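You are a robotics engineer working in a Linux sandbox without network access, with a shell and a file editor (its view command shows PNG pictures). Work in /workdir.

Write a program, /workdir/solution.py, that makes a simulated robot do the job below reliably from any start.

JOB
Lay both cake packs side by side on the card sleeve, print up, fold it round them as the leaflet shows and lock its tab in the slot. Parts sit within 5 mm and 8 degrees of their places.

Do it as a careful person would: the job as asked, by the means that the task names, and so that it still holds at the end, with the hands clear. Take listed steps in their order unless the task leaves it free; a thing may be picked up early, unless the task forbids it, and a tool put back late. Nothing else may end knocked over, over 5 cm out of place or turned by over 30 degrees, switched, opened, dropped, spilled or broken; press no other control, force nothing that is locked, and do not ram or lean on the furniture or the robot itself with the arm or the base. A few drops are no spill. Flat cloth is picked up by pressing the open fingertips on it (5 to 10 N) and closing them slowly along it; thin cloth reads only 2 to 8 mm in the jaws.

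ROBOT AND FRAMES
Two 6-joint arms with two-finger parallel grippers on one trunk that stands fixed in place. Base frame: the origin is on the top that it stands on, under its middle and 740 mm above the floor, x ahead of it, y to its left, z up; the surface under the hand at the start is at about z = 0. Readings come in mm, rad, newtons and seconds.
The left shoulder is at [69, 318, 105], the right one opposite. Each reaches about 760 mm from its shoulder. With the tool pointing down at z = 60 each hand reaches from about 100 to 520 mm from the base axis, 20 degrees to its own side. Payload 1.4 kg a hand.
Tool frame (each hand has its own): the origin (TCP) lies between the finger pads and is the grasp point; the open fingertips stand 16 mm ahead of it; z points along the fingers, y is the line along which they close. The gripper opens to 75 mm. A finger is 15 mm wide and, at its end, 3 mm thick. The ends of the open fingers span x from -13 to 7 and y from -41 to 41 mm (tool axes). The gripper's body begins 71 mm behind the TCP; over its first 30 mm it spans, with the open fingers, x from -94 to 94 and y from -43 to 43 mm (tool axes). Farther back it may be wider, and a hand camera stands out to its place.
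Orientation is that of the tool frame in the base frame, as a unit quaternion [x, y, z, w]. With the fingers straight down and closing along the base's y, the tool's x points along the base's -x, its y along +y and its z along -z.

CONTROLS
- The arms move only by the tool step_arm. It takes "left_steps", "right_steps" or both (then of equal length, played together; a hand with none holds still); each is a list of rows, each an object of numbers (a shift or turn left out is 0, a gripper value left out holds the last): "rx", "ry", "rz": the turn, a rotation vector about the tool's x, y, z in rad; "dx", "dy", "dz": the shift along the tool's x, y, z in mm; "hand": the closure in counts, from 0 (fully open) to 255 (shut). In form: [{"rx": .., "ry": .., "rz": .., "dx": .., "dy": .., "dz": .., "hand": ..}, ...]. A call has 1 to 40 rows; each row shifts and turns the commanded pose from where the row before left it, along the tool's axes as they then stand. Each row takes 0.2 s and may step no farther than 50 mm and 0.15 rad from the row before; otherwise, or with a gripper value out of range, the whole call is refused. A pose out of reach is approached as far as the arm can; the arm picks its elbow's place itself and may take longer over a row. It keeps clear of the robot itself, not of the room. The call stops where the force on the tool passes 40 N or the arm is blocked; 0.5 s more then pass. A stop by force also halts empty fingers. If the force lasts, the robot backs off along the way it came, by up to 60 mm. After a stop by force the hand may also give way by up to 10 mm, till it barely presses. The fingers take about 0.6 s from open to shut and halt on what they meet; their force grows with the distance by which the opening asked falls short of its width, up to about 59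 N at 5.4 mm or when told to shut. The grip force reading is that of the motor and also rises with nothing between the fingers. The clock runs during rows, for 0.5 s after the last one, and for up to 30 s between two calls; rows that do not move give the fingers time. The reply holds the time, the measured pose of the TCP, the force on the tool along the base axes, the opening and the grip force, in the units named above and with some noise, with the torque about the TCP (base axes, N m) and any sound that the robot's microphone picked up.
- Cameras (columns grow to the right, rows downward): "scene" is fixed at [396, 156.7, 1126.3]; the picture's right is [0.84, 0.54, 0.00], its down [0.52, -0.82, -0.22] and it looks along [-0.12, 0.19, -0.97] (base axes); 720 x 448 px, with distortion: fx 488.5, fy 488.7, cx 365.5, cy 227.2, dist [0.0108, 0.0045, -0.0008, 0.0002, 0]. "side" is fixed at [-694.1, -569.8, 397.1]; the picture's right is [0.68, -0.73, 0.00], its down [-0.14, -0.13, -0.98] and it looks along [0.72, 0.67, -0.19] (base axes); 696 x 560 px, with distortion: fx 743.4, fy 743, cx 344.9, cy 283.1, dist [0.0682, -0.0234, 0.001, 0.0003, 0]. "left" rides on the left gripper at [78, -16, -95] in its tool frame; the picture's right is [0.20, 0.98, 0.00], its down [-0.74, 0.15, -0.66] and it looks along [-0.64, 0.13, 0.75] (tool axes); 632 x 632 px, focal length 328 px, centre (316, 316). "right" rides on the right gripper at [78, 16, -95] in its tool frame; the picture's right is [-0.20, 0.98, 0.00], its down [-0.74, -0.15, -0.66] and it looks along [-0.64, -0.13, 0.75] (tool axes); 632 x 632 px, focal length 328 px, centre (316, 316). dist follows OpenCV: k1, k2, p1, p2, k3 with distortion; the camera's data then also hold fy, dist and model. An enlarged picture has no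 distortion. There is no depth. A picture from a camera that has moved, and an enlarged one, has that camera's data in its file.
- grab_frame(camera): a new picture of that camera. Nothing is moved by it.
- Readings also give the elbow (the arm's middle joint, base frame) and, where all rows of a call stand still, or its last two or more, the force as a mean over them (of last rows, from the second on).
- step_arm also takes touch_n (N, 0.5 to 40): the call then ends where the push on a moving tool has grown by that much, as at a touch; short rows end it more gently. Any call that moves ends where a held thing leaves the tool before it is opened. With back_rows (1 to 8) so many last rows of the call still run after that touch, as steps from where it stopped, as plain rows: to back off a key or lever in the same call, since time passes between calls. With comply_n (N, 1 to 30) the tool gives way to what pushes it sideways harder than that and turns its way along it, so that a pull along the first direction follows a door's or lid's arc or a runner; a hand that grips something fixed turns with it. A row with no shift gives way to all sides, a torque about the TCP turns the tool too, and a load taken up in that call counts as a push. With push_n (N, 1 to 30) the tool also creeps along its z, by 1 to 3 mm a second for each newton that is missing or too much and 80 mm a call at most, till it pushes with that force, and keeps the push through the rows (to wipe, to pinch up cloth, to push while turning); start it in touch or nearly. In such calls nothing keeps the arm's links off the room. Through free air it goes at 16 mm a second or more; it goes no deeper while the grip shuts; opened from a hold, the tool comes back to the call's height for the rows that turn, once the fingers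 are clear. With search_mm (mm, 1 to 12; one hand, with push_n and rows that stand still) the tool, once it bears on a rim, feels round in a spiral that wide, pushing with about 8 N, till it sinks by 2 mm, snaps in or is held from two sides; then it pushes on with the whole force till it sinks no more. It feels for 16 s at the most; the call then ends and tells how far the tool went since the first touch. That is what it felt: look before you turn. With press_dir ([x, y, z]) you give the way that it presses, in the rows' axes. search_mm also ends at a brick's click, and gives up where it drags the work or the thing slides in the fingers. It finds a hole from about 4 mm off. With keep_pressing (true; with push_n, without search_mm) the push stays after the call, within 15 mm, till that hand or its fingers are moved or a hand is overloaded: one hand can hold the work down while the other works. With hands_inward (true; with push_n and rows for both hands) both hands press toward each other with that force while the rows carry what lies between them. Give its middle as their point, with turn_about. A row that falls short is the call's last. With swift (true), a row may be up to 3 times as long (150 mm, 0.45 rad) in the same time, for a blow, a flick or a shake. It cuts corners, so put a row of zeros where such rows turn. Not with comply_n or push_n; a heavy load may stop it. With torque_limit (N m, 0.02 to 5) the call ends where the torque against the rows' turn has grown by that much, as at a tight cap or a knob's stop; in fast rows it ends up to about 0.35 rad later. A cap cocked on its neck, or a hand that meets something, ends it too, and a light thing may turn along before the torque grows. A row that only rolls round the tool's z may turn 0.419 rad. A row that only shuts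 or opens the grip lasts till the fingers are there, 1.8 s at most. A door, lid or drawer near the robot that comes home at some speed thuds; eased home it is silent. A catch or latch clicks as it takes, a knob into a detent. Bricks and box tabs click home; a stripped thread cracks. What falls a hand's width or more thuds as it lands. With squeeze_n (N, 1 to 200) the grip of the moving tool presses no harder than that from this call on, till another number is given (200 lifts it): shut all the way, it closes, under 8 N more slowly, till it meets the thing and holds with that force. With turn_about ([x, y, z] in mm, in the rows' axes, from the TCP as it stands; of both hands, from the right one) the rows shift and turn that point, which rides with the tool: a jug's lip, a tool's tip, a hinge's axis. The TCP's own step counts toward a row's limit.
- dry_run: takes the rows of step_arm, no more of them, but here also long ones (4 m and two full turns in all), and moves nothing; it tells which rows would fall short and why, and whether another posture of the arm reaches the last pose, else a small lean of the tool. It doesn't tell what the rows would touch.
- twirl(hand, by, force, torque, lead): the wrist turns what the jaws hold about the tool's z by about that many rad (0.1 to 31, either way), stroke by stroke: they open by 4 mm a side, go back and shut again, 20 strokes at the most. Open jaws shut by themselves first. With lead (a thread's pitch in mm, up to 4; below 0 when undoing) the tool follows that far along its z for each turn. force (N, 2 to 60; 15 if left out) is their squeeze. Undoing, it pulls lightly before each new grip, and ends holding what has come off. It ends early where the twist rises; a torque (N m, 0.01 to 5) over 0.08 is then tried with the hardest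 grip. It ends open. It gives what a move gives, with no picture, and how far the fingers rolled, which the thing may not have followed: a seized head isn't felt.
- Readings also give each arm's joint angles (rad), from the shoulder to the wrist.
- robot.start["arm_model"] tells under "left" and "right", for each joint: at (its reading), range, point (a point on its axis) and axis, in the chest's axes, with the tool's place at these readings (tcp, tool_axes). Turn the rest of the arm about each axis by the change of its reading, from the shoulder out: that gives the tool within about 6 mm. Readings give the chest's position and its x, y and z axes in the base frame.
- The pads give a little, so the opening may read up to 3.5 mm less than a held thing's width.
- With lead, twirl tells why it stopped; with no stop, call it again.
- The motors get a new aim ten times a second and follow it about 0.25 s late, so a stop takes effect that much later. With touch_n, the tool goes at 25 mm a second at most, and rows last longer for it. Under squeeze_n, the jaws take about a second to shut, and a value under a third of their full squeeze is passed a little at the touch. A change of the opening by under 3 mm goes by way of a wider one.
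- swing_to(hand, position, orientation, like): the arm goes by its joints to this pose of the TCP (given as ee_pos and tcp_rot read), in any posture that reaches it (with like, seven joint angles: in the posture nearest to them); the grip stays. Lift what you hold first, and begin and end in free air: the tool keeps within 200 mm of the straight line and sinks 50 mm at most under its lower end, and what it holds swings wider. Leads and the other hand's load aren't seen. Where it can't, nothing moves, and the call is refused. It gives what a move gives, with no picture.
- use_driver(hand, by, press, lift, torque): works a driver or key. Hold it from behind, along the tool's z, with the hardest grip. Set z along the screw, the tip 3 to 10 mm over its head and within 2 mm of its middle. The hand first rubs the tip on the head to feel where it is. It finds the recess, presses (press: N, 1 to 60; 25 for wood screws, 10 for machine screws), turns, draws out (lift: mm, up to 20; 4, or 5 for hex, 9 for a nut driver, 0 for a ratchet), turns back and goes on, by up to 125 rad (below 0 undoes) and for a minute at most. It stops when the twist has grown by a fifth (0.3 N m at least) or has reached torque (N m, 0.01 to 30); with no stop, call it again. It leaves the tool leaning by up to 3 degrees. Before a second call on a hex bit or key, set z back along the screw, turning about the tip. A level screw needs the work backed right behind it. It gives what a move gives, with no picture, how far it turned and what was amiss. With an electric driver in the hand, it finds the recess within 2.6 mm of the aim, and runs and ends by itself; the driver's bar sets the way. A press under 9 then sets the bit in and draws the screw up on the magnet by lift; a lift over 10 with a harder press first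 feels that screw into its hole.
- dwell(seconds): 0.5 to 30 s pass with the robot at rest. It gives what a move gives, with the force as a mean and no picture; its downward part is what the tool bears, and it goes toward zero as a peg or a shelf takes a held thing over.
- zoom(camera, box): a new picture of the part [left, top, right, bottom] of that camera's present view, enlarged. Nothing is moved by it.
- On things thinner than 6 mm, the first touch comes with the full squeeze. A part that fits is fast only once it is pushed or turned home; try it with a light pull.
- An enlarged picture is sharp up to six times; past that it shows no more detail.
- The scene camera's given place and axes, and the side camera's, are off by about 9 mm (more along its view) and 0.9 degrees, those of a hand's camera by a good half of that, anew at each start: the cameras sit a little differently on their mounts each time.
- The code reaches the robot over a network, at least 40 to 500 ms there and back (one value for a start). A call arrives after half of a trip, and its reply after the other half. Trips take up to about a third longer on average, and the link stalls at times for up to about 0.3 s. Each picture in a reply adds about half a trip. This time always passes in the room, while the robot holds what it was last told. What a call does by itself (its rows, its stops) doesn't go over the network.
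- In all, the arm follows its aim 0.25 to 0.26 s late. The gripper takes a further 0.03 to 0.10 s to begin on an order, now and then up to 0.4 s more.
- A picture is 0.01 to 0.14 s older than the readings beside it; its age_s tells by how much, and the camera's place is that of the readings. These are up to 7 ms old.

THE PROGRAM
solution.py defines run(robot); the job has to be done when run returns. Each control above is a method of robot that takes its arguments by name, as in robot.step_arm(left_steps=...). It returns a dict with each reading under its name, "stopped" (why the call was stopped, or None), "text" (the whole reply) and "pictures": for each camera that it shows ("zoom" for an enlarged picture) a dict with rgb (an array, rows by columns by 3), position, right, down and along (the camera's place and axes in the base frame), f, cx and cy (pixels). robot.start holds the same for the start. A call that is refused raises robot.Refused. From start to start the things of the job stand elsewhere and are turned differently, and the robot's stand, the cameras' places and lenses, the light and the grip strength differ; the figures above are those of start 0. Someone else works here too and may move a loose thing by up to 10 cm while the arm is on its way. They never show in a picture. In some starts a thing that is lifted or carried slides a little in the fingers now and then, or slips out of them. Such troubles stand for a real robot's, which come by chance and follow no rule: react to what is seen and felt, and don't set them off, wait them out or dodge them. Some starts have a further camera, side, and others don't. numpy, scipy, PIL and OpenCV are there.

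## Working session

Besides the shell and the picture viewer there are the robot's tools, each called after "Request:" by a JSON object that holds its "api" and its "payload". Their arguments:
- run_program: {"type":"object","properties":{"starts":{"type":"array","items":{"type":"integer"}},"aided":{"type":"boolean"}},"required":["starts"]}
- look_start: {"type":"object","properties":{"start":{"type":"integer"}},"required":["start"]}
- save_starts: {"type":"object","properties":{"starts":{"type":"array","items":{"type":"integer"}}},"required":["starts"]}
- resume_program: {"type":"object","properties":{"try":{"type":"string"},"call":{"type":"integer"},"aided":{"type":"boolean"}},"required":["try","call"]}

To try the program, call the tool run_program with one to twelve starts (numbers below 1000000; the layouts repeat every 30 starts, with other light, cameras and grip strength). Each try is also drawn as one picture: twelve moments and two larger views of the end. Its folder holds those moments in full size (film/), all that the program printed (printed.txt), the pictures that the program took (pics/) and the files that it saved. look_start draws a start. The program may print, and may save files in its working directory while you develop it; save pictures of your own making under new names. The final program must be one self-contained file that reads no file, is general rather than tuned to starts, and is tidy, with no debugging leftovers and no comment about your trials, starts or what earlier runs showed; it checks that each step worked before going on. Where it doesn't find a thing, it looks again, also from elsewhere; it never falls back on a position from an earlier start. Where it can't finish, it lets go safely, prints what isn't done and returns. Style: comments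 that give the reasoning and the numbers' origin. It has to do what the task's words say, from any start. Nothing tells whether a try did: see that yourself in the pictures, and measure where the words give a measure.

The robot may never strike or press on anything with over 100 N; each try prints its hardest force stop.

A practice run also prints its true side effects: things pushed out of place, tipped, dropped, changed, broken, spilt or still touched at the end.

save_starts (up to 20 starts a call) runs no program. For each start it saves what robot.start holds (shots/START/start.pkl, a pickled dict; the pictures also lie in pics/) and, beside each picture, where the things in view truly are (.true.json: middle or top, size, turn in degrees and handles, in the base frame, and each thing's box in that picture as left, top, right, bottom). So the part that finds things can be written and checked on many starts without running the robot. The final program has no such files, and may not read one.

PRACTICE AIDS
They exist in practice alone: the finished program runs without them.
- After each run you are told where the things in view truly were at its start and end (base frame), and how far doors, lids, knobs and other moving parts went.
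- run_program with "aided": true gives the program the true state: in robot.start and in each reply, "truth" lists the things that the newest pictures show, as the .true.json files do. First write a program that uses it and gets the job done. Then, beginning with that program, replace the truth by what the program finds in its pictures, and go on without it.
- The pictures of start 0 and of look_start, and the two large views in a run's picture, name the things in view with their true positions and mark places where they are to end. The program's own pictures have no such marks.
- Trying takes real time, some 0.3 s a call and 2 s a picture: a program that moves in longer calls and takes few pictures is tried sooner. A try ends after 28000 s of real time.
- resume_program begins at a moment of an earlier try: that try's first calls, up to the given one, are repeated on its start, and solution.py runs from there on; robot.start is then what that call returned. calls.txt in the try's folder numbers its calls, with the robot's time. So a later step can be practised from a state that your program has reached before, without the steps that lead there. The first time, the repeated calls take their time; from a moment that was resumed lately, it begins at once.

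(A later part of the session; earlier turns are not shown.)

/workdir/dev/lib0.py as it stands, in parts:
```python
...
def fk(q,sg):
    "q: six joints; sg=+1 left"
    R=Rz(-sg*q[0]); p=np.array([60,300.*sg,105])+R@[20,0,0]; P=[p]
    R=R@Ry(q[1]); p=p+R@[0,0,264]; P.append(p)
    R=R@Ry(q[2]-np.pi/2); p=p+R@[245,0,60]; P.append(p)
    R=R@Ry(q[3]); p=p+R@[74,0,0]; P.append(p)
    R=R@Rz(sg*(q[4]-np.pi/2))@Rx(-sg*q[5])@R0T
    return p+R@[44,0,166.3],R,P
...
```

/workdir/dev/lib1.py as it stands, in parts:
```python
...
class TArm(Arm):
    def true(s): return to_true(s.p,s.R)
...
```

```bash
cd /workdir; cat > dev/t.py <<'EOF'
import json,glob
exec(open('dev/lib0.py').read())
st=pickle.load(open('shots/5/start.pkl','rb'))
for k,v in st.items():
    if k not in('pictures','text','arm_model'): print(k,v)
for k,c in st['pictures'].items(): print(k,{a:(b if a!='rgb' else b.shape) for a,b in c.items()})
for s in range(30):
    st=pickle.load(open(f'shots/{s}/start.pkl','rb'));o=f'{s:2d} '
    for side,sg in(('left',1),('right',-1)):
        q=np.delete(st[side+'_joint angles'],2);p,R,_=fk(q,sg);o+=f"{np.linalg.norm(p-st[side+'_ee_pos']):.1f} "
    sg=-1 if s in(5,19) else 1;side='left' if sg>0 else 'right'
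    T={}
    for f in glob.glob(f'shots/{s}/pics/*.true.json'):
        for t in json.load(open(f))['things']:
            if 'size' in t: T[(t['name'],tuple(t['centre']))]=t
    for t in sorted(T.values(),key=lambda t:t['name']):
        d=np.array(t['centre'][:2])-[60,300*sg];az=np.degrees(np.arctan2(d[1],d[0]))
        rel=(t['yaw']-az+90)%180-90 if 'pack'==t['name'][-4:] else (t['yaw']-az+180)%360-180
        o+=f" | {t['name'][-6:]} r{np.hypot(*d):.0f} az{az:.0f} rel{rel:.0f}"
    c=st['pictures']['scene'];print(o,'| tcp',st[side+'_ee_pos'],'cam',c['position'].round(),round(c['f']),c['rgb'].shape[:2],st['pictures'][side]['rgb'].shape[0],round(st['pictures'][side]['f']))
EOF
python3 dev/t.py
```

```text
stopped None
time_s 0.0
left_ee_pos [397.2, 296.7, 110.0]
left_tcp_rot [-0.001, 1.0, -0.003, -0.011]
left_contact_force [-0.7, 0.5, 0.5]
left_torque [-0.03, 0.0, 0.01]
left_grip_width 75.0
left_grip_force 0.1
left_joint angles [0.007, 0.449, 0.0, 1.337, 1.377, 1.566, 0.009]
left_elbow [194.0, 299.0, 343.0]
right_ee_pos [397.1, -296.3, 118.5]
right_tcp_rot [0.0, 1.0, 0.003, -0.018]
right_contact_force [0.3, 0.2, 0.9]
right_torque [0.01, -0.02, 0.0]
right_grip_width 75.0
right_grip_force 0.1
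right_joint angles [0.007, 0.464, 0.0, 1.285, 1.429, 1.564, 0.007]
right_elbow [197.9, -299.2, 340.9]
chest position [0.1, -0.1, 105.1]
chest axes [[1.0, 0.0, 0.0], [0.0, 1.0, 0.0], [0.0, 0.0, 1.0]]
scene {'position': array([ 333. ,  -59.6, 1112.2]), 'right': array([-0.52,  0.85,  0.  ]), 'down': array([ 0.84,  0.51, -0.17]), 'along': array([-0.15, -0.09, -0.99]), 'f': 405.4, 'cx': 365.5, 'cy': 227.2, 'fy': 405.5, 'dist': array([ 0.01,  0.  , -0.  ,  0.  ,  0.  ]), 'model': 'radial', 'age_s': 0.038, 'rgb': (448, 720, 3)}
right {'position': array([ 323.1, -279.8,  215.4]), 'right': array([ 0.2 ,  0.98, -0.  ]), 'down': array([ 0.76, -0.16,  0.63]), 'along': array([ 0.62, -0.13, -0.78]), 'f': 327.9, 'cx': 316.0, 'cy': 316.0, 'age_s': 0.032, 'rgb': (632, 632, 3)}
left {'position': array([321.3, 280. , 207. ]), 'right': array([-0.21,  0.98, -0.  ]), 'down': array([0.75, 0.16, 0.64]), 'along': array([ 0.63,  0.13, -0.77]), 'f': 327.9, 'cx': 316.0, 'cy': 316.0, 'age_s': 0.037, 'rgb': (632, 632, 3)}
side {'position': array([-107.5,  765.6,  315.9]), 'right': array([-0.94, -0.35,  0.  ]), 'down': array([-0.06,  0.15, -0.99]), 'along': array([ 0.35, -0.92, -0.16]), 'f': 572.2, 'cx': 344.9, 'cy': 283.1, 'fy': 571.9, 'dist': array([ 0.07, -0.02,  0.  ,  0.  ,  0.  ]), 'model': 'radial', 'age_s': 0.034, 'rgb': (560, 696, 3)}
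 0 0.2 0.5  | e pack r297 az40 rel-74 | e pack r452 az34 rel-19 | sleeve r151 az-31 rel93 | eaflet r462 az-37 rel-85 | tcp [187.8, 629.4, 116.5] cam [ 396.  157. 1126.] 488 (448, 720) 632 328
 1 0.5 0.4  | e pack r205 az42 rel63 | e pack r440 az36 rel-55 | sleeve r165 az-15 rel-123 | eaflet r338 az-34 rel-109 | tcp [187.3, 629.7, 120.9] cam [ 315.  364. 1136.] 601 (448, 720) 632 328
 2 0.4 0.4  | e pack r431 az11 rel-87 | e pack r363 az41 rel47 | sleeve r190 az-1 rel-126 | eaflet r455 az-30 rel-110 | tcp [187.3, 628.9, 122.2] cam [  -5.  512. 1047.] 601 (448, 720) 632 328
 3 0.4 0.4  | e pack r273 az4 rel-40 | e pack r359 az34 rel68 | sleeve r164 az-31 rel-174 | eaflet r452 az-39 rel-98 | tcp [158.4, 536.1, 151.7] cam [-894.  -98. 1334.] 601 (448, 720) 632 328
 4 0.3 0.3  | e pack r189 az33 rel-86 | e pack r364 az33 rel69 | sleeve r208 az-60 rel-163 | eaflet r425 az-46 rel-83 | tcp [159.7, 541.4, 126.7] cam [-240.  421. 1347.] 601 (448, 720) 632 328
 5 0.5 0.3  | e pack r156 az-12 rel-75 | e pack r245 az-105 rel40 | sleeve r165 az54 rel148 | tcp [397.1, -296.3, 118.5] cam [ 333.  -60. 1112.] 405 (448, 720) 632 328
 6 0.6 0.5  | e pack r183 az1 rel50 | e pack r361 az21 rel90 | sleeve r144 az-62 rel-147 | eaflet r454 az-36 rel-94 | tcp [189.3, 627.5, 116.5] cam [-388.  157.  780.] 490 (448, 720) 632 328
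 7 0.4 0.1  | e pack r305 az14 rel34 | e pack r301 az36 rel-45 | sleeve r168 az-1 rel-138 | eaflet r437 az-25 rel-115 | tcp [159.1, 541.5, 124.2] cam [   9.  151. 1054.] 538 (448, 720) 632 328
 8 0.1 0.3  | e pack r335 az1 rel54 | e pack r403 az22 rel-50 | sleeve r152 az-23 rel-84 | eaflet r446 az-32 rel-115 | tcp [160.4, 541.6, 128.4] cam [ 184.  286. 1062.] 601 (448, 720) 632 328
 9 0.4 0.1  | e pack r339 az35 rel62 | e pack r376 az16 rel17 | sleeve r205 az-25 rel135 | eaflet r450 az-28 rel-107 | tcp [187.5, 629.7, 121.8] cam [ 258.  119. 1086.] 601 (448, 720) 632 328
10 0.6 0.1  | e pack r153 az37 rel-42 | e pack r421 az41 rel16 | sleeve r212 az-16 rel-105 | eaflet r407 az-40 rel-82 | tcp [187.3, 628.6, 114.7] cam [-248.  367. 1375.] 601 (448, 720) 632 328
11 0.6 0.1  | e pack r392 az18 rel-73 | e pack r523 az12 rel-65 | sleeve r168 az33 rel-120 | eaflet r380 az-46 rel-84 | tcp [160.3, 542.3, 136.5] cam [ 327.   -1. 1088.] 483 (448, 720) 632 328
12 0.3 0.3  | e pack r316 az6 rel33 | e pack r390 az41 rel-41 | sleeve r180 az-24 rel-131 | eaflet r419 az-30 rel-87 | tcp [159.8, 541.7, 137.3] cam [ 182.  119. 1107.] 396 (448, 720) 632 328
13 0.6 0.2  | e pack r315 az27 rel-89 | e pack r373 az6 rel72 | sleeve r180 az10 rel-153 | eaflet r340 az-47 rel-93 | tcp [158.7, 537.9, 146.1] cam [ 185.  177. 1063.] 582 (448, 720) 632 328
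14 0.5 0.5  | e pack r220 az-22 rel55 | e pack r242 az29 rel-10 | sleeve r167 az-76 rel-44 | eaflet r392 az-60 rel-78 | tcp [187.8, 629.0, 103.7] cam [ -43.  241. 1040.] 579 (448, 720) 632 328
15 0.3 0.5  | e pack r313 az38 rel53 | e pack r487 az16 rel46 | sleeve r169 az9 rel-167 | eaflet r331 az-32 rel-104 | tcp [186.2, 625.4, 113.2] cam [ 503.   65. 1082.] 601 (448, 720) 632 328
16 0.2 0.2  | e pack r317 az34 rel88 | e pack r547 az12 rel81 | sleeve r213 az-15 rel-135 | eaflet r465 az-31 rel-90 | tcp [158.7, 542.5, 137.6] cam [ 494.  325. 1111.] 545 (448, 720) 632 328
17 0.4 0.3  | e pack r249 az32 rel76 | e pack r419 az33 rel-44 | sleeve r171 az-14 rel-94 | eaflet r428 az-29 rel-115 | tcp [159.5, 541.9, 130.0] cam [ 265.  619. 1046.] 474 (448, 720) 632 328
18 0.4 0.3  | e pack r305 az-8 rel-28 | e pack r394 az22 rel-73 | sleeve r174 az38 rel-144 | eaflet r445 az-48 rel-91 | tcp [188.3, 628.8, 121.8] cam [ 211.  -85. 1047.] 482 (448, 720) 632 328
19 0.7 0.4  | e pack r167 az-38 rel-27 | e pack r211 az-94 rel60 | sleeve r169 az87 rel13 | tcp [187.9, -629.1, 117.0] cam [ 502.  -57. 1065.] 601 (448, 720) 632 328
20 0.7 0.5  | e pack r314 az24 rel-31 | e pack r475 az35 rel-73 | sleeve r184 az-16 rel-170 | eaflet r410 az-33 rel-100 | tcp [188.1, 628.6, 116.0] cam [ 308.  365. 1119.] 567 (448, 720) 632 328
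21 0.1 0.7  | e pack r171 az19 rel-75 | e pack r330 az48 rel43 | sleeve r134 az-57 rel-35 | eaflet r372 az-11 rel-83 | tcp [158.8, 542.3, 125.8] cam [ 232.  183. 1132.] 382 (448, 720) 632 328
22 0.3 0.1  | e pack r342 az8 rel-66 | e pack r374 az41 rel-33 | sleeve r167 az7 rel136 | eaflet r464 az-32 rel-107 | tcp [187.3, 628.9, 104.0] cam [ 173.   58. 1450.] 601 (448, 720) 632 328
23 0.2 0.2  | e pack r175 az9 rel4 | e pack r332 az21 rel64 | sleeve r164 az-52 rel-126 | eaflet r425 az-33 rel-114 | tcp [397.4, 296.8, 122.7] cam [ 339. -293. 1308.] 601 (448, 720) 632 328
24 0.3 0.3  | e pack r226 az25 rel-78 | e pack r338 az23 rel-64 | sleeve r188 az-17 rel148 | eaflet r429 az-45 rel-100 | tcp [186.8, 628.7, 122.3] cam [ 505.  357. 1020.] 601 (448, 720) 632 328
25 0.4 0.2  | e pack r227 az5 rel-64 | e pack r346 az26 rel-43 | sleeve r131 az-59 rel-110 | eaflet r431 az-35 rel-84 | tcp [159.8, 542.1, 133.8] cam [  44.  404. 1002.] 601 (448, 720) 632 328
26 0.4 0.1  | e pack r310 az27 rel-28 | e pack r462 az31 rel-59 | sleeve r199 az-13 rel-120 | eaflet r411 az-35 rel-86 | tcp [159.6, 541.8, 125.7] cam [  -3.  321. 1057.] 601 (448, 720) 632 328
27 0.2 0.6  | e pack r233 az32 rel-69 | e pack r425 az22 rel-31 | sleeve r191 az-24 rel49 | eaflet r487 az-21 rel-100 | tcp [188.1, 628.7, 108.2] cam [ 351.  130. 1099.] 584 (448, 720) 632 328
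28 0.3 0.2  | e pack r376 az14 rel-29 | e pack r468 az36 rel-70 | sleeve r230 az-25 rel-146 | eaflet r424 az-49 rel-93 | tcp [159.3, 541.5, 132.8] cam [ 396.   59. 1096.] 349 (448, 720) 632 328
29 0.1 0.4  | e pack r404 az35 rel84 | e pack r464 az10 rel-55 | sleeve r169 az-5 rel-130 | eaflet r400 az-34 rel-103 | tcp [187.0, 628.3, 97.8] cam [ 240.  398. 1087.] 601 (448, 720) 632 328
```

```bash
cd /workdir; ls; ls dev; wc -l dev/*.py; ls runs
```

```text
dev
pics
runs
shots
solution.py
start0
view
cal1.py
cal2.py
cal3.py
cal4.py
cal_006_start29.pkl
e1.py
e10.py
e11.py
e12.py
e13.py
e14.py
e15.py
e16.py
e17.py
e18.py
e19.py
e2.py
e20.py
e21.py
e22.py
e3.py
e4.py
e5.py
e6.py
e7.py
e8.py
e9.py
kin.py
kin0.py
last.sh
lib0.py
lib1.py
lib2.py
mont.py
ortho.py
ov_arm.py
overview.py
p1.py
p2.py
poses_006_start29.pkl
t.py
vis0.py
   31 dev/cal1.py
   51 dev/cal2.py
   33 dev/cal3.py
   39 dev/cal4.py
   17 dev/e1.py
   17 dev/e10.py
   12 dev/e11.py
    9 dev/e12.py
    9 dev/e13.py
    9 dev/e14.py
   12 dev/e15.py
   20 dev/e16.py
   13 dev/e17.py
   12 dev/e18.py
   19 dev/e19.py
   37 dev/e2.py
   12 dev/e20.py
   29 dev/e21.py
   12 dev/e22.py
   18 dev/e3.py
   15 dev/e4.py
   23 dev/e5.py
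   34 dev/e6.py
   14 dev/e7.py
   16 dev/e8.py
   13 dev/e9.py
   74 dev/kin.py
   29 dev/kin0.py
   84 dev/lib0.py
   90 dev/lib1.py
    9 dev/lib2.py
   17 dev/mont.py
   21 dev/ortho.py
   14 dev/ov_arm.py
   16 dev/overview.py
   31 dev/p1.py
   20 dev/p2.py
   20 dev/t.py
   68 dev/vis0.py
 1019 total
002_start1
004_start6
005_start27
006_start29
007_start29
008_start29
009_start29
010_start29
011_start29
012_start29
013_start29
014_start29
015_start29
016_start29
017_start29
018_start29
019_start29
020_start29
021_start29
022_start29
023_start29
024_start29
025_start29
026_start29
027_start29
028_start29
029_start29
030_start29
```

```bash
cd /workdir; cat dev/lib0.py dev/lib1.py dev/lib2.py
```

```text
import time, pickle
import numpy as np, cv2
from scipy.spatial.transform import Rotation as Rot
np.set_printoptions(precision=2,suppress=True,linewidth=170)
def rv(v): return Rot.from_rotvec(v).as_matrix()
def logR(R): return Rot.from_matrix(R).as_rotvec()
def down(yaw):
    "tool down, tool -x pointing along yaw"
    c,s=np.cos(yaw),np.sin(yaw)
    return np.array([[-c,-s,0],[-s,c,0],[0,0,-1.]])
class Arm:
    def __init__(s,robot,side):
        s.robot,s.side=robot,side; s.take(robot.start); s.cp,s.cR=s.p.copy(),s.R.copy()
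    def take(s,r):
        k=s.side+'_'
        s.r=r; s.p=np.array(r[k+'ee_pos']); s.R=Rot.from_quat(r[k+'tcp_rot']).as_matrix(); s.q=np.array(r[k+'joint angles'])
        s.F=np.array(r[k+'contact_force']); s.w=r[k+'grip_width']
        return r
    def rows(s,p0,R0,p1,R1,step=25,rstep=0.12,n=None):
        w=logR(R0.T@R1)
        n=n or max(1,int(np.ceil(max(np.linalg.norm(p1-p0)/step,np.linalg.norm(w)/rstep))))
        out=[]
        for i in range(n):
            d=(R0@rv(w*i/n)).T@(p1-p0)/n
            out.append(dict(zip(('dx','dy','dz','rx','ry','rz'),map(float,list(d)+list(w/n)))))
        return out
    def send(s,rows,**kw):
        r=s.take(s.robot.step_arm(**{s.side+'_steps':rows},**kw))
        if r['stopped']: print('STOP',r['stopped'])
        return r
    def go(s,p,R=None,step=25,rstep=0.12,hand=None,**kw):
        p=np.array(p,float); R=s.cR if R is None else R
        rows=s.rows(s.cp,s.cR,p,R,step,rstep)
        if hand is not None: rows[0]['hand']=hand
        for i in range(0,len(rows),40): r=s.send(rows[i:i+40],**kw)
        s.cp,s.cR=p,R
        return r
    def show(s,tag=''):
        print(tag,'t',s.r['time_s'],'p',s.p,'err',s.p-s.cp,'rerr',np.degrees(logR(s.R@s.cR.T)),'F',s.F,'w',s.w,'q',s.q)
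def Rx(a): return rv([a,0,0])
def Ry(a): return rv([0,a,0])
def Rz(a): return rv([0,0,a])
LO=np.array([-2.583,-1.536,0.035,-1.536,0.035,-2.059]);HI=np.array([3.019,2.059,3.054,1.536,3.107,2.059])
R0T=np.array([[0,0,1.],[0,1,0],[-1,0,0]])
def fk(q,sg):
    "q: six joints; sg=+1 left"
    R=Rz(-sg*q[0]); p=np.array([60,300.*sg,105])+R@[20,0,0]; P=[p]
    R=R@Ry(q[1]); p=p+R@[0,0,264]; P.append(p)
    R=R@Ry(q[2]-np.pi/2); p=p+R@[245,0,60]; P.append(p)
    R=R@Ry(q[3]); p=p+R@[74,0,0]; P.append(p)
    R=R@Rz(sg*(q[4]-np.pi/2))@Rx(-sg*q[5])@R0T
    return p+R@[44,0,166.3],R,P
def ik(p,R,sg):
    W=np.asarray(p,float)-R@[44,0,166.3]-[60,300*sg,105]
    t1=np.arctan2(W[1],W[0]); Rl=Rz(-t1)@R; z=Rl[:,2]
    t5=np.arcsin(np.clip(z[1],-1,1)); ph=np.arctan2(-z[2],z[0])
    if ph<-1.5: ph+=2*np.pi
    M=(Ry(ph)@Rz(t5)).T@Rl@R0T.T; t6=np.arctan2(M[2,1],M[1,1])
    r=np.hypot(W[0],W[1])-20-74*np.cos(ph); h=W[2]+74*np.sin(ph)
    L1,L2=264,np.hypot(245,60); d=np.hypot(r,h)
    if d>L1+L2-0.5 or d<30: return None
    q2=np.arctan2(r,h)-np.arccos((L1*L1+d*d-L2*L2)/(2*L1*d))
    q3=np.pi-np.arccos((L1*L1+L2*L2-d*d)/(2*L1*L2))+np.arctan2(60,245)
    return np.array([-sg*t1,q2,q3,ph-q2-q3+np.pi/2,np.pi/2+sg*t5,-sg*t6])
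def margin(p,R,sg):
    q=ik(p,R,sg)
    return -9 if q is None else min((q-LO).min(),(HI-q).min())
def project(c,P):
    P=np.atleast_2d(P)-c['position']; z=P@c['along']; x=P@c['right']/z; y=P@c['down']/z
    if 'dist' in c and c['dist'] is not None:
        k1,k2,p1,p2,k3=c['dist']; r2=x*x+y*y; g=1+r2*(k1+r2*(k2+r2*k3))
        x,y=x*g+2*p1*x*y+p2*(r2+2*x*x),y*g+p1*(r2+2*y*y)+2*p2*x*y
    return np.stack([c['f']*x+c['cx'],c.get('fy',c['f'])*y+c['cy']],1)
CAMS={}
def zoom_on(robot,cam,P,pad=10):
    c=CAMS.get(cam) or CAMS.setdefault(cam,robot.grab_frame(camera=cam)["pictures"][cam])
    uv=project(c,P); H,W=c['rgb'].shape[:2]
    lo=np.maximum(uv.min(0)-pad,0);hi=np.minimum(uv.max(0)+pad,[W,H])
    return robot.zoom(camera=cam,box=[int(lo[0]),int(lo[1]),int(hi[0]),int(hi[1])])
def swing(a,p,R):
    r=a.robot.swing_to(hand=a.side,position=list(map(float,p)),orientation=Rot.from_matrix(R).as_quat().tolist()); a.take(r); a.cp,a.cR=np.array(p,float),R
    if r['stopped']: print('STOP swing',r['stopped'])
    return r
def box_around(p,h): return np.array([[i,j,k] for i in(-h,h) for j in(-h,h) for k in(-h,h)])+p
CAL=dict(dq=np.radians([-1.37,-0.24,-0.56,6.18,-4.67,-1.44]),shift=np.array([23.45,4.3,-7.08]),g=np.radians([0,0.05,-0.4,1.43,0.81,0]),G0=np.array([0,5.9,5.06,0.14,0.06,0]))
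def axes(q):
    p,R,P=fk(q,1); y=Rz(-q[0])@[0,1,0]; ph=q[1]+q[2]+q[3]-np.pi/2
    return p,R,[np.array([60,300,0.])]+P+[P[3]],[np.array([0,0,-1.]),y,y,y,Rz(-q[0])@Ry(ph)@[0,0,1],-R[:,2]]
def grav(q):
    p,R,P,A=axes(q)
    ms=[(1.47,(P[1]+P[2])/2,1),(0.98,(P[2]+P[3])/2,2),(0.47,(P[3]+P[4])/2,3),(0.4,P[4],4),(0.65,P[4]+R[:,2]*60,5)]
    return np.array([sum(m*9.81e-3*(np.cross(c-P[j],[0,0,-1])@A[j]) for m,c,k in ms if k>=j) for j in range(6)])
def to_true(p,R):
    q=ik(p,R,1);p,R,_=fk(q+CAL['dq']+CAL['g']*(grav(q)-CAL['G0']),1);return p+CAL['shift'],R
def to_q(p,R):
    qt=ik(np.array(p)-CAL['shift'],R,1);q=qt-CAL['dq']
    return q-CAL['g']*(grav(q)-CAL['G0'])
def to_read(p,R): return fk(to_q(p,R),1)[:2]
class TArm(Arm):
    def true(s): return to_true(s.p,s.R)
    def play(s,poses,hand=None,**kw):
        rows=[];cp,cR=s.cp,s.cR;cmds=[]
        for p,R in poses:
            q=to_q(p,R)
            if min((q-LO).min(),(HI-q).min())<0.01: print('LIMIT',q,p)
            p,R=fk(q,1)[:2];rows+=s.rows(cp,cR,p,R,48,0.145);cp,cR=p,R
        if hand is not None: rows[0]['hand']=hand
        for i in range(0,len(rows),40):
            r=s.send(rows[i:i+40],**kw)
            if r['stopped']: s.cp,s.cR=s.p.copy(),s.R.copy();return r
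        s.cp,s.cR=cp,cR
        if 'push_n' in kw: s.cp,s.cR=s.p.copy(),s.R.copy()
        return r
    def line(s,p,R=None,step=20,rstep=0.12,**kw):
        p0,R0=to_true(s.cp,s.cR);p=np.array(p,float);R=R0 if R is None else R;w=logR(R0.T@R)
        n=max(1,int(np.ceil(max(np.linalg.norm(p-p0)/step,np.linalg.norm(w)/rstep))))
        return s.play([(p0+(p-p0)*k/n,R0@rv(w*k/n)) for k in range(1,n+1)],**kw)
    def joint(s,p,R,**kw):
        q0=ik(s.cp,s.cR,1);q1=to_q(p,R);n=int(np.abs(q1-q0).max()/0.1)+1
        return s.play([to_true(*fk(q0+(q1-q0)*k/n,1)[:2]) for k in range(1,n+1)],**kw)
    def tell(s,tag=''):
        p,R=s.true();T=s.r.get('truth') or []
        sl=[t for t in T if t['name']=='card sleeve'];out=''
        if sl:
            sl=sl[0];Rs=Rz(np.radians(sl['yaw']));s.S=(np.r_[sl['centre'][:2],0.],Rs);loc=lambda P:Rs.T@(P-s.S[0])
            out=f"sleeve {sl['centre']} {sl['yaw']} t{sl['tilt']} tip {loc(p+R@[0,0,16]).round(1)} F {(Rs.T@s.F).round(1)} "
            out+=' '.join(f"{t['name'][12:15]}={t['now']}" for t in sorted(T,key=lambda t:t['name'],reverse=True) if 'now' in t)
            out+=' '+' '.join(f"P{loc(np.array(t['centre'])).round().astype(int).tolist()}{(t['yaw']-sl['yaw'])%180:.0f}/{t['tilt']}" for t in T if t['name']=='cake pack')
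        print(tag,'t',s.r['time_s'],'w',s.w,'lag',(s.p-s.cp).round(1),out,[l for l in s.r['text'].split('\n') if not l.startswith(('left','right','chest','time'))])
def thing(r,name): return [t for t in r['truth'] if t['name']==name]
def best_R(p,yaw):
    c=[(-margin(*to_read(p,down(y)),1),y) for y in(yaw,yaw+np.pi)];return down(min(c)[1])
def lean_pose(a,x,z,lean,y=0,yaw=90,fy=0):
    "tip at (x,y,z) in the sleeve frame S0; lean>0: body toward +x; fy: offset of the tip along sleeve x from the middle"
    S,Rs=a.S0;R=Rs@Ry(np.radians(lean))@down(np.radians(yaw));ex=Rs@Ry(np.radians(lean))@[1,0,0]
    return S+Rs@[x,y,z]-R@[0,0,16]-ex*fy,R
def chain(t1,t2,t3,d=28):
    "point d along the tab wall from its hinge, and the wall's angle"
    p=np.array([60.5,1.]);A=0
    for L,t in ((43.6,t1),(106.9,t2),(d,t3)):
        A+=t;p=p+L*np.array([np.cos(np.radians(A)),np.sin(np.radians(A))])
    return p[0],p[1],90-A
def ppose(a,x,z,al,psi=45,fy=0,y=0,cam=1):
    rad=np.radians;t=np.array([np.cos(rad(al)),0,np.sin(rad(al))]);n=np.array([t[2],0,-t[0]])
    zt=-t;xt=np.array([0,cam,0.]);R=np.stack([xt,np.cross(zt,xt),zt],1)@Ry(-rad(psi))
    S,Rs=a.S0
    return S+Rs@(np.array([x,y,z])-R[:,2]*16-n*fy),Rs@R
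def ch(t1,t2,t3,d=26):
    x,z,l=chain(t1,t2,t3,d);return x,z,90-l
def look(robot,a,cam='side'):
    S,Rs=a.S;return zoom_on(robot,cam,np.array([S+Rs@[x,y,z] for x in(-120,200) for y in(-70,70) for z in (0,200)]))
def glide(a,w0,w1,step=6,astep=6,**kw):
    "w: x,z,alpha,width,psi,side(+1 outer tip, -1 inner tip),y"
    w0,w1=np.array(w0,float),np.array(w1,float);d=np.abs(w1-w0)
    n=int(np.ceil(max(np.hypot(d[0],d[1])/step,d[2]/astep,d[4]/astep,d[3]/10,1)))
    rows=[];cp,cR=a.cp,a.cR;last=w0[3]
    for k in range(1,n+1):
        x,z,al,w,psi,sd,y=w0+(w1-w0)*k/n
        q=to_q(*ppose(a,x,z,al,psi,fy=sd*max(w,0)/2,y=y))
        if min((q-LO).min(),(HI-q).min())<0.01: print('LIMIT',q)
        p,R=fk(q,1)[:2];r=a.rows(cp,cR,p,R,48,0.145);cp,cR=p,R
        if abs(w-last)>3.2 or (k==n and w!=last): r[0]['hand']=int(np.clip(255-w*3.4,0,255));last=w
        rows+=r
    r=a.send(rows,**kw);a.cp,a.cR=cp,cR
    return w1
def tips(a):
    p,R=a.true();S,Rs=a.S;o=sorted([Rs.T@(p+R@[0,s*a.w/2,16]-S) for s in(-1,1)],key=lambda v:v[0]+0.3*v[2])
    return f"B{o[0].round(1)} A{o[1].round(1)}"
def tell2(a,tag=''):
    import io,contextlib
    f=io.StringIO()
    with contextlib.redirect_stdout(f): a.tell(tag)
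    s=f.getvalue();i=s.index('tip');j=s.index(' F ')
    print(s[:i].replace('sleeve ','')+tips(a)+s[j:],end='')
def top(t1,t2,s,off=1):
    a1,a2=np.radians([t1,t1+t2])
    return 60.5+43.6*np.cos(a1)+s*np.cos(a2)+off*np.sin(a2),1+43.6*np.sin(a1)+s*np.sin(a2)-off*np.cos(a2)
def AB(A,B,psi=30,y=0):
    d=np.array(A,float)-B
    return (A[0],A[1],90+np.degrees(np.arctan2(d[1],d[0])),np.hypot(*d),psi,1,y)
def tipsAB(a):
    p,R=a.true();S,Rs=a.S;o=sorted([Rs.T@(p+R@[0,s*a.w/2,16]-S) for s in(-1,1)],key=lambda v:v[0]+0.3*v[2])
    return o[1],o[0]
```

```bash
cd /workdir; cat dev/kin.py dev/p2.py dev/vis0.py; cat dev/e18.py dev/e21.py dev/e22.py
```

```text
import numpy as np
from scipy.spatial.transform import Rotation
rad = np.radians
def turn(axis, angle):
    """Rotation matrices about a base axis (0, 1, 2) for any array of angles."""
    angle = np.asarray(angle, float)
    c, s = np.cos(angle), np.sin(angle)
    R = np.zeros(angle.shape + (3, 3))
    i, j = (axis + 1) % 3, (axis + 2) % 3
    R[..., axis, axis] = 1
    R[..., i, i] = R[..., j, j] = c
    R[..., i, j], R[..., j, i] = -s, s
    return R
def apply(R, v):
    return np.einsum('...ij,...j->...i', R, np.asarray(v, float))
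Q_LOW = np.array([-2.583, -1.536, 0.035, -1.536, 0.035, -2.059])
Q_HIGH = np.array([3.019, 2.059, 3.054, 1.536, 3.107, 2.059])
WRIST_TO_TOOL = np.array([[0, 0, 1.], [0, 1, 0], [-1, 0, 0]])
TCP = np.array([44, 0, 166.3])
def links(q, side):
    q = np.asarray(q, float)
    R = turn(2, -side * q[..., 0])
    p = np.array([60, 300. * side, 105]) + apply(R, [20, 0, 0])
    out = []
    for angle, step in ((q[..., 1], [0, 0, 264]), (q[..., 2] - np.pi / 2, [245, 0, 60]), (q[..., 3], [74, 0, 0])):
        R = R @ turn(1, angle)
        out.append((p, R))
        p = p + apply(R, step)
    R = R @ turn(2, side * (q[..., 4] - np.pi / 2)) @ turn(0, -side * q[..., 5]) @ WRIST_TO_TOOL
    return out + [(p + apply(R, TCP), R)]
def joints_for(p, R, side):
    W = p - apply(R, TCP) - [60, 300 * side, 105]
    swing = np.arctan2(W[..., 1], W[..., 0])
    R = turn(2, -swing) @ R
    z = R[..., 2]
    yaw = np.arcsin(np.clip(z[..., 1], -1, 1))
    pitch = (np.arctan2(-z[..., 2], z[..., 0]) + 1.5) % (2 * np.pi) - 1.5
    M = np.swapaxes(turn(1, pitch) @ turn(2, yaw), -1, -2) @ R @ WRIST_TO_TOOL.T
    roll = np.arctan2(M[..., 2, 1], M[..., 1, 1])
    r = np.hypot(W[..., 0], W[..., 1]) - 20 - 74 * np.cos(pitch)
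    h = W[..., 2] + 74 * np.sin(pitch)
    upper, fore, d = 264, np.hypot(245, 60), np.hypot(r, h)
    with np.errstate(invalid='ignore'):
        q2 = np.arctan2(r, h) - np.arccos((upper**2 + d**2 - fore**2) / (2 * upper * d))
        q3 = np.pi - np.arccos((upper**2 + fore**2 - d**2) / (2 * upper * fore)) + np.arctan2(60, 245)
    return np.stack([-side * swing, q2, q3, pitch - q2 - q3 + np.pi / 2, np.pi / 2 + side * yaw, -side * roll], -1)
def slack(q):
    return np.nan_to_num(np.minimum(q - Q_LOW, Q_HIGH - q).min(-1), nan=-9)
ARM_BALLS = [np.array([[0, 0, z, 38] for z in (90, 150, 210)] + [[0, 0, 264, 58]], float),
             np.array([[x, 0, 58, 40] for x in (30, 80, 130, 180)] + [[245, 0, 60, 46]], float),
             np.array([[74, 0, 30, 40], [74, 0, 65, 40], [74, 0, 0, 36]], float)]
def hand_balls(width, side):
    b = [[-44, 0, -135, 34], [-44, 0, -100, 34], [78, -16 * side, -105, 20], [35, -8 * side, -112, 12]]
    for s in (-1, 1):
        w = width / 2
        b += [[x, s * (w + y), z, r] for x, y, z, r in ((-4, 1.5, 14.5, 1.5), (5, 1.5, 14.5, 1.5), (-17, 3.5, -1, 3.5), (3, 3.5, -1, 3.5), (-44, 6, -30, 6), (0, 8, -25, 8), (-84, 8, -48, 8), (-4, 14, -52, 14), (-44, 14, -56, 14), (-80, 14, -60, 14))]
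        b += [[x, s * 31, -68, 12] for x in (-80, -44, -5)]
    return np.array(b, float)
def balls(q, side, width):
    out, radii = [], []
    for (p, R), b in zip(links(q, side), ARM_BALLS + [hand_balls(width, side)]):
        out.append(p[..., None, :] + b[:, :3] @ np.swapaxes(R, -1, -2))
        radii.append(b[:, 3])
    return np.concatenate(out, -2), np.concatenate(radii)
def leaflet_gap(P, leaf):
    """leaf: x, y, yaw of its box"""
    L = (P - [leaf[0], leaf[1], 0]) @ turn(2, leaf[2])
    front = -L[..., 1]
    side = np.abs(L[..., 0]) - 210
    face = (front - 96) * 0.891 + L[..., 2] * 0.454
    back = -front - 97
    top = L[..., 2] - 265
    plane = np.maximum(np.maximum(face, back), top)
    return np.where((plane > 0) & (side > 0), np.hypot(plane, side), np.maximum(plane, side))
import sys,json,glob;sys.path.insert(0,'dev')
from p1 import *
def search(leaf,n,e,amax,psi,cam):
    p,R,W=moves(psi,cam,amax)
    rr,az,yy=np.meshgrid(np.arange(160,520,20),np.arange(-100,90,5),cam*np.arange(70,145,5),indexing='ij')
    rr,az,yy=rr.ravel(),az.ravel(),yy.ravel()
    S=np.stack([60+rr*np.cos(rad(az)),300+rr*np.sin(rad(az)),0*rr],-1);Rs=turn(2,rad(yy+az))
    foot=S[:,None]+apply(Rs[:,None],[[-60,-60,0],[-60,60,0],[60,60,0],[60,-60,0],[150,40,0],[150,-40,0],[255,40,0],[255,-40,0]])
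    edge=(e-(foot[:,:4]-[60,300,0])@n).min(1);lg=leaflet_gap(foot,leaf).min(1)
    ok=(edge>15)&(lg>25);S,Rs,rr,az,yy,edge=[x[ok] for x in(S,Rs,rr,az,yy,edge)]
    q=joints_for(S[:,None]+apply(Rs[:,None],p),Rs[:,None]@R,1);m=slack(q).min(-1);ok=m>0.1
    S,Rs,rr,az,yy,edge,q,m=[x[ok] for x in(S,Rs,rr,az,yy,edge,q,m)]
    if not ok.any(): return
    B,r=balls(q,1,50);g=np.minimum(leaflet_gap(B,leaf),np.hypot(B[...,0],B[...,1])-30)-r;g=g.min((1,2))
    sc=np.minimum(np.minimum(g/60,m/0.3),edge/60)
    i=sc.argmax();print(amax,psi,cam,'n',(g>25).sum(),'r',rr[i],'az',az[i],'rel',yy[i],'S',S[i],'yaw',az[i]+yy[i],'gap',g[i].round(),'m',m[i].round(2),'edge',edge[i].round())
if __name__=='__main__':
  for amax in (140,170):
    for psi in (30,45,55):
        for cam in (1,-1): search([391,76,rad(-137)],np.array([-.707,.707,0]),45,amax,psi,cam)
from scipy.ndimage import map_coordinates
from scipy.optimize import least_squares
def feats(rgb,ref):
    im=rgb.astype(np.float32); b=cv2.GaussianBlur(im,(0,0),0.7)+4
    u=np.log(b[...,1]/b[...,0])-ref[0]; v=np.log(b[...,1]/b[...,2])-ref[1]
    green=(u>0.38)&(v>-0.15); yellow=(v>0.33)&(u<0.12)
    lum=b.mean(2)
    dark=(lum<0.55*ref[2])&~green&~yellow&(v<0.2)
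    return dict(green=(im[...,1]-np.exp(ref[0])*im[...,0],green),yellow=(im[...,1]-np.exp(ref[1])*im[...,2],yellow),dark=dark)
def table_ref(rgb):
    b=rgb[:300].reshape(-1,3).astype(np.float32)+4
    return np.median(np.log(b[:,1]/b[:,0])),np.median(np.log(b[:,1]/b[:,2])),np.median(b.mean(1))
def sleeve_edges(d=(0,0,0,0,0,0)):
    x0=-60.5-d[0];h=40+d[1];x3=211.;L=41+d[2];t=np.radians(20);z=2.
    e=np.array([x3+L*np.cos(t)-np.sin(t),0,1+L*np.sin(t)+np.cos(t)])
    P=lambda x,y,z=z:np.array([x,y,z]); Y=np.array([0,1.,0])
    s0,s1,sh=-48.5+d[3],-44.5+d[4],18.5+d[5]
    return np.array([[P(x0,-h),P(x3,-h)],[P(x3,-h),e-h*Y],[e-h*Y,e-20*Y],[e+20*Y,e+h*Y],[e+h*Y,P(x3,h)],[P(x3,h),P(x0,h)],[P(x0,h),P(x0,-h)]])
BOX=np.array([[i,j,k] for i in(-1,1) for j in(-1,1) for k in(0,1)])
def pack_edges(eye,d=(0,0,0)):
    "silhouette, ccw seen from the eye"
    hx,hy,hz=60+d[0],25+d[1],40+d[2]
    out=[];ids=[]
    for f,(n,c,quad) in enumerate(FACES):
        vis=n@(eye-c)>0
        if vis:
            for k in range(4): ids.append((quad[k],quad[(k+1)%4]))
    return [e for e in ids if e[::-1] not in ids]
def _faces():
    V=BOX*[60,25,40]; out=[]
    for ax in range(3):
        for hi in(0,1):
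            idx=[i for i in range(8) if (BOX[i,ax]==1)==hi]; c=V[idx].mean(0); n=np.eye(3)[ax]*(1 if hi else -1)
            a=np.eye(3)[(ax+1)%3]; b=np.cross(n,a)
            idx.sort(key=lambda i:np.arctan2((V[i]-c)@b,(V[i]-c)@a)); out.append((n,c,idx))
    return out
FACES=_faces()
def place(P,pose): return P@Rz(pose[2]).T+[pose[0],pose[1],0]
def find_edges(cam,F,kind,segs,rng,spacing=6):
    "returns seg index, t, measured pixel, normal"
    lin,mask=F[kind]; H,W=mask.shape; out=[]
    for k,(A,B) in enumerate(segs):
        n=max(3,int(np.linalg.norm(B-A)/2)); t=(np.arange(n)+.5)/n; P=A+t[:,None]*(B-A)
        ok=(P-cam['position'])@cam['along']>30
        if ok.sum()<2: continue
        t,uv=t[ok],project(cam,P[ok])-0.5
        d=uv[-1]-uv[0]; L=np.linalg.norm(d)
        if L<10: continue
        nrm=np.array([-d[1],d[0]])/L; s=(uv-uv[0])@d/L
        keep=np.unique(np.floor(s/spacing),return_index=True)[1]; keep=keep[(s[keep]>3)&(s[keep]<L-3)]
        r=np.arange(-rng-5,rng+6.)
        for i in keep:
            pts=uv[i]+r[:,None]*nrm; ins=(pts[:,0]>0)&(pts[:,0]<W-1)&(pts[:,1]>0)&(pts[:,1]<H-1)
            if ins.sum()<11: continue
            ij=np.clip(np.round(pts).astype(int),0,[W-1,H-1]); m=mask[ij[:,1],ij[:,0]]; dk=F['dark'][ij[:,1],ij[:,0]]
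            c=[j for j in np.nonzero(m[4:-6]&~m[5:-5])[0]+4 if m[j-4:j].all() and not m[j+1:j+6].any() and ins[j-4:j+6].all()]
            if not c: continue
            j=min(c,key=lambda j:abs(r[j]))
            if dk[j+2:j+6].any(): continue
            pr=map_coordinates(lin,pts[j-4:j+6,::-1].T,order=1); a,b=pr[:2].mean(),pr[-2:].mean()
            if a-b<8: continue
            off=r[j-4]+2-0.5+np.clip((pr[2:-2]-b)/(a-b),-.2,1.2).sum()
            out.append((k,t[i],*(uv[i]+0.5+off*nrm),*nrm))
    return np.array(out).reshape(-1,6)
def moved(c,R,p):
    o=dict(c); o['position']=p; o['right'],o['down'],o['along']=R.T; return o
def camR(c):
    R=np.array([c['right'],c['down'],c['along']]).T; U,_,V=np.linalg.svd(R); return U@V
def run(robot):
    a=TArm(robot,'left');a.send([{}]);a.tell();a.S0=a.S
    w=(*ch(1,1,40,24),0,45,1,0)
    for t in [(5,5,70),(6,6,100),(6,6,115),(6,6,130),(6,6,143),0,(10,10,100),(30,25,75),(50,35,60),(60,40,55),(70,45,45),(78,50,35),(85,55,25)]:
        if t==0: look(robot,a);robot.grab_frame(camera='left');continue
        w=glide(a,w,(*ch(*t,24),0,45,1,0));tell2(a,t)
    look(robot,a)
    for t in [(65,45,50),(42,30,62)]:
        w=glide(a,w,(*ch(*t,24),0,45,1,0));tell2(a,t)
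    w=glide(a,w,(*w[:3],30,45,0,0));tell2(a,'open')
    w=glide(a,w,(*ch(42,30,62,70),30,45,0,0));tell2(a,'off')
    look(robot,a)
def packs(a):
    S,Rs=a.S;return sorted([(Rs.T@(np.array(t['centre'])-S))[0] for t in thing(a.r,'cake pack')])
def run(robot):
    a=TArm(robot,'left');a.send([{}]);a.tell();a.S0=a.S
    w=(40,190,100,0,45,1,0)
    for v in [(-56,60,115,0,25,-1,0),(-56,8,115,0,25,-1,0),(-56,-4,115,0,25,-1,0)]:
        w=glide(a,w,v,step=15);tell2(a,'go')
    for k in range(1,6):
        w=glide(a,w,(-56,-4,115,4+2*k,25,-1,0),step=15);tell2(a,'push')
        if packs(a)[0]>-18.5: break
    w=glide(a,w,(-56,8,115,0,25,-1,0),step=15);tell2(a,'up')
    w=glide(a,w,(-65,100,*w[2:]),step=15);tell2(a,'up')
    w=glide(a,w,(40,190,100,0,45,1,0),step=15);tell2(a,'up')
    for v in [(160,190,80,0,45,1,0),(175,140,55,0,45,1,0),(140,90,50,0,40,1,0)]:
        w=glide(a,w,v,step=20);tell2(a,'go')
    a.S0=a.S
    for t1,t2,al in [(40,26,50),(54,40,60),(66,53,70),(74,67,75),(80,80,80),(84,88,85)]:
        w=glide(a,w,(*top(t1,t2,68,3),al,0,30,1,0));tell2(a,(t1,t2))
    A=(-3,55)
    w=glide(a,w,(*A,88,58,30,1,0));tell2(a,'open')
    for B in [(-60,44),(-55,38),(-50,35),(-46,33),(-43,32)]:
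        w=glide(a,w,AB(A,B),astep=3);tell2(a,B)
    robot.grab_frame(camera='left')
    for dz in (3,6,9,12,15,18,21):
        w=glide(a,w,AB((A[0],A[1]-dz),(B[0],B[1]-dz)),astep=3);tell2(a,dz)
    robot.grab_frame(camera='left')
    w=glide(a,w,(A[0],52,w[2]-10,65,30,1,0));tell2(a,'rel')
    w=glide(a,w,(-28,120,110,65,30,1,0));tell2(a,'off')
    look(robot,a)
def run(robot):
    a=TArm(robot,'left');a.send([{}]);a.tell();a.S0=a.S;tell2(a)
    A,B=tipsAB(a);w=AB(A[::2],B[::2],y=A[1]);A=(A[0],A[2]-9);B=(B[0],B[2]-9)
    w=glide(a,w,AB(A,B));tell2(a,'press')
    for dx in (2,4,6,8,10):
        w=glide(a,w,AB((A[0]-dx*.5,A[1]),(B[0]+dx*.7,B[1])),astep=3);tell2(a,dx)
    robot.grab_frame(camera='left')
    w=glide(a,w,(w[0],w[1]-5,*w[2:]));tell2(a,'more')
    robot.grab_frame(camera='left')
    w=glide(a,w,(A[0],52,w[2]-10,65,30,1,0));tell2(a,'rel')
    w=glide(a,w,(-28,120,110,65,30,1,0));tell2(a,'off')
    look(robot,a)
```

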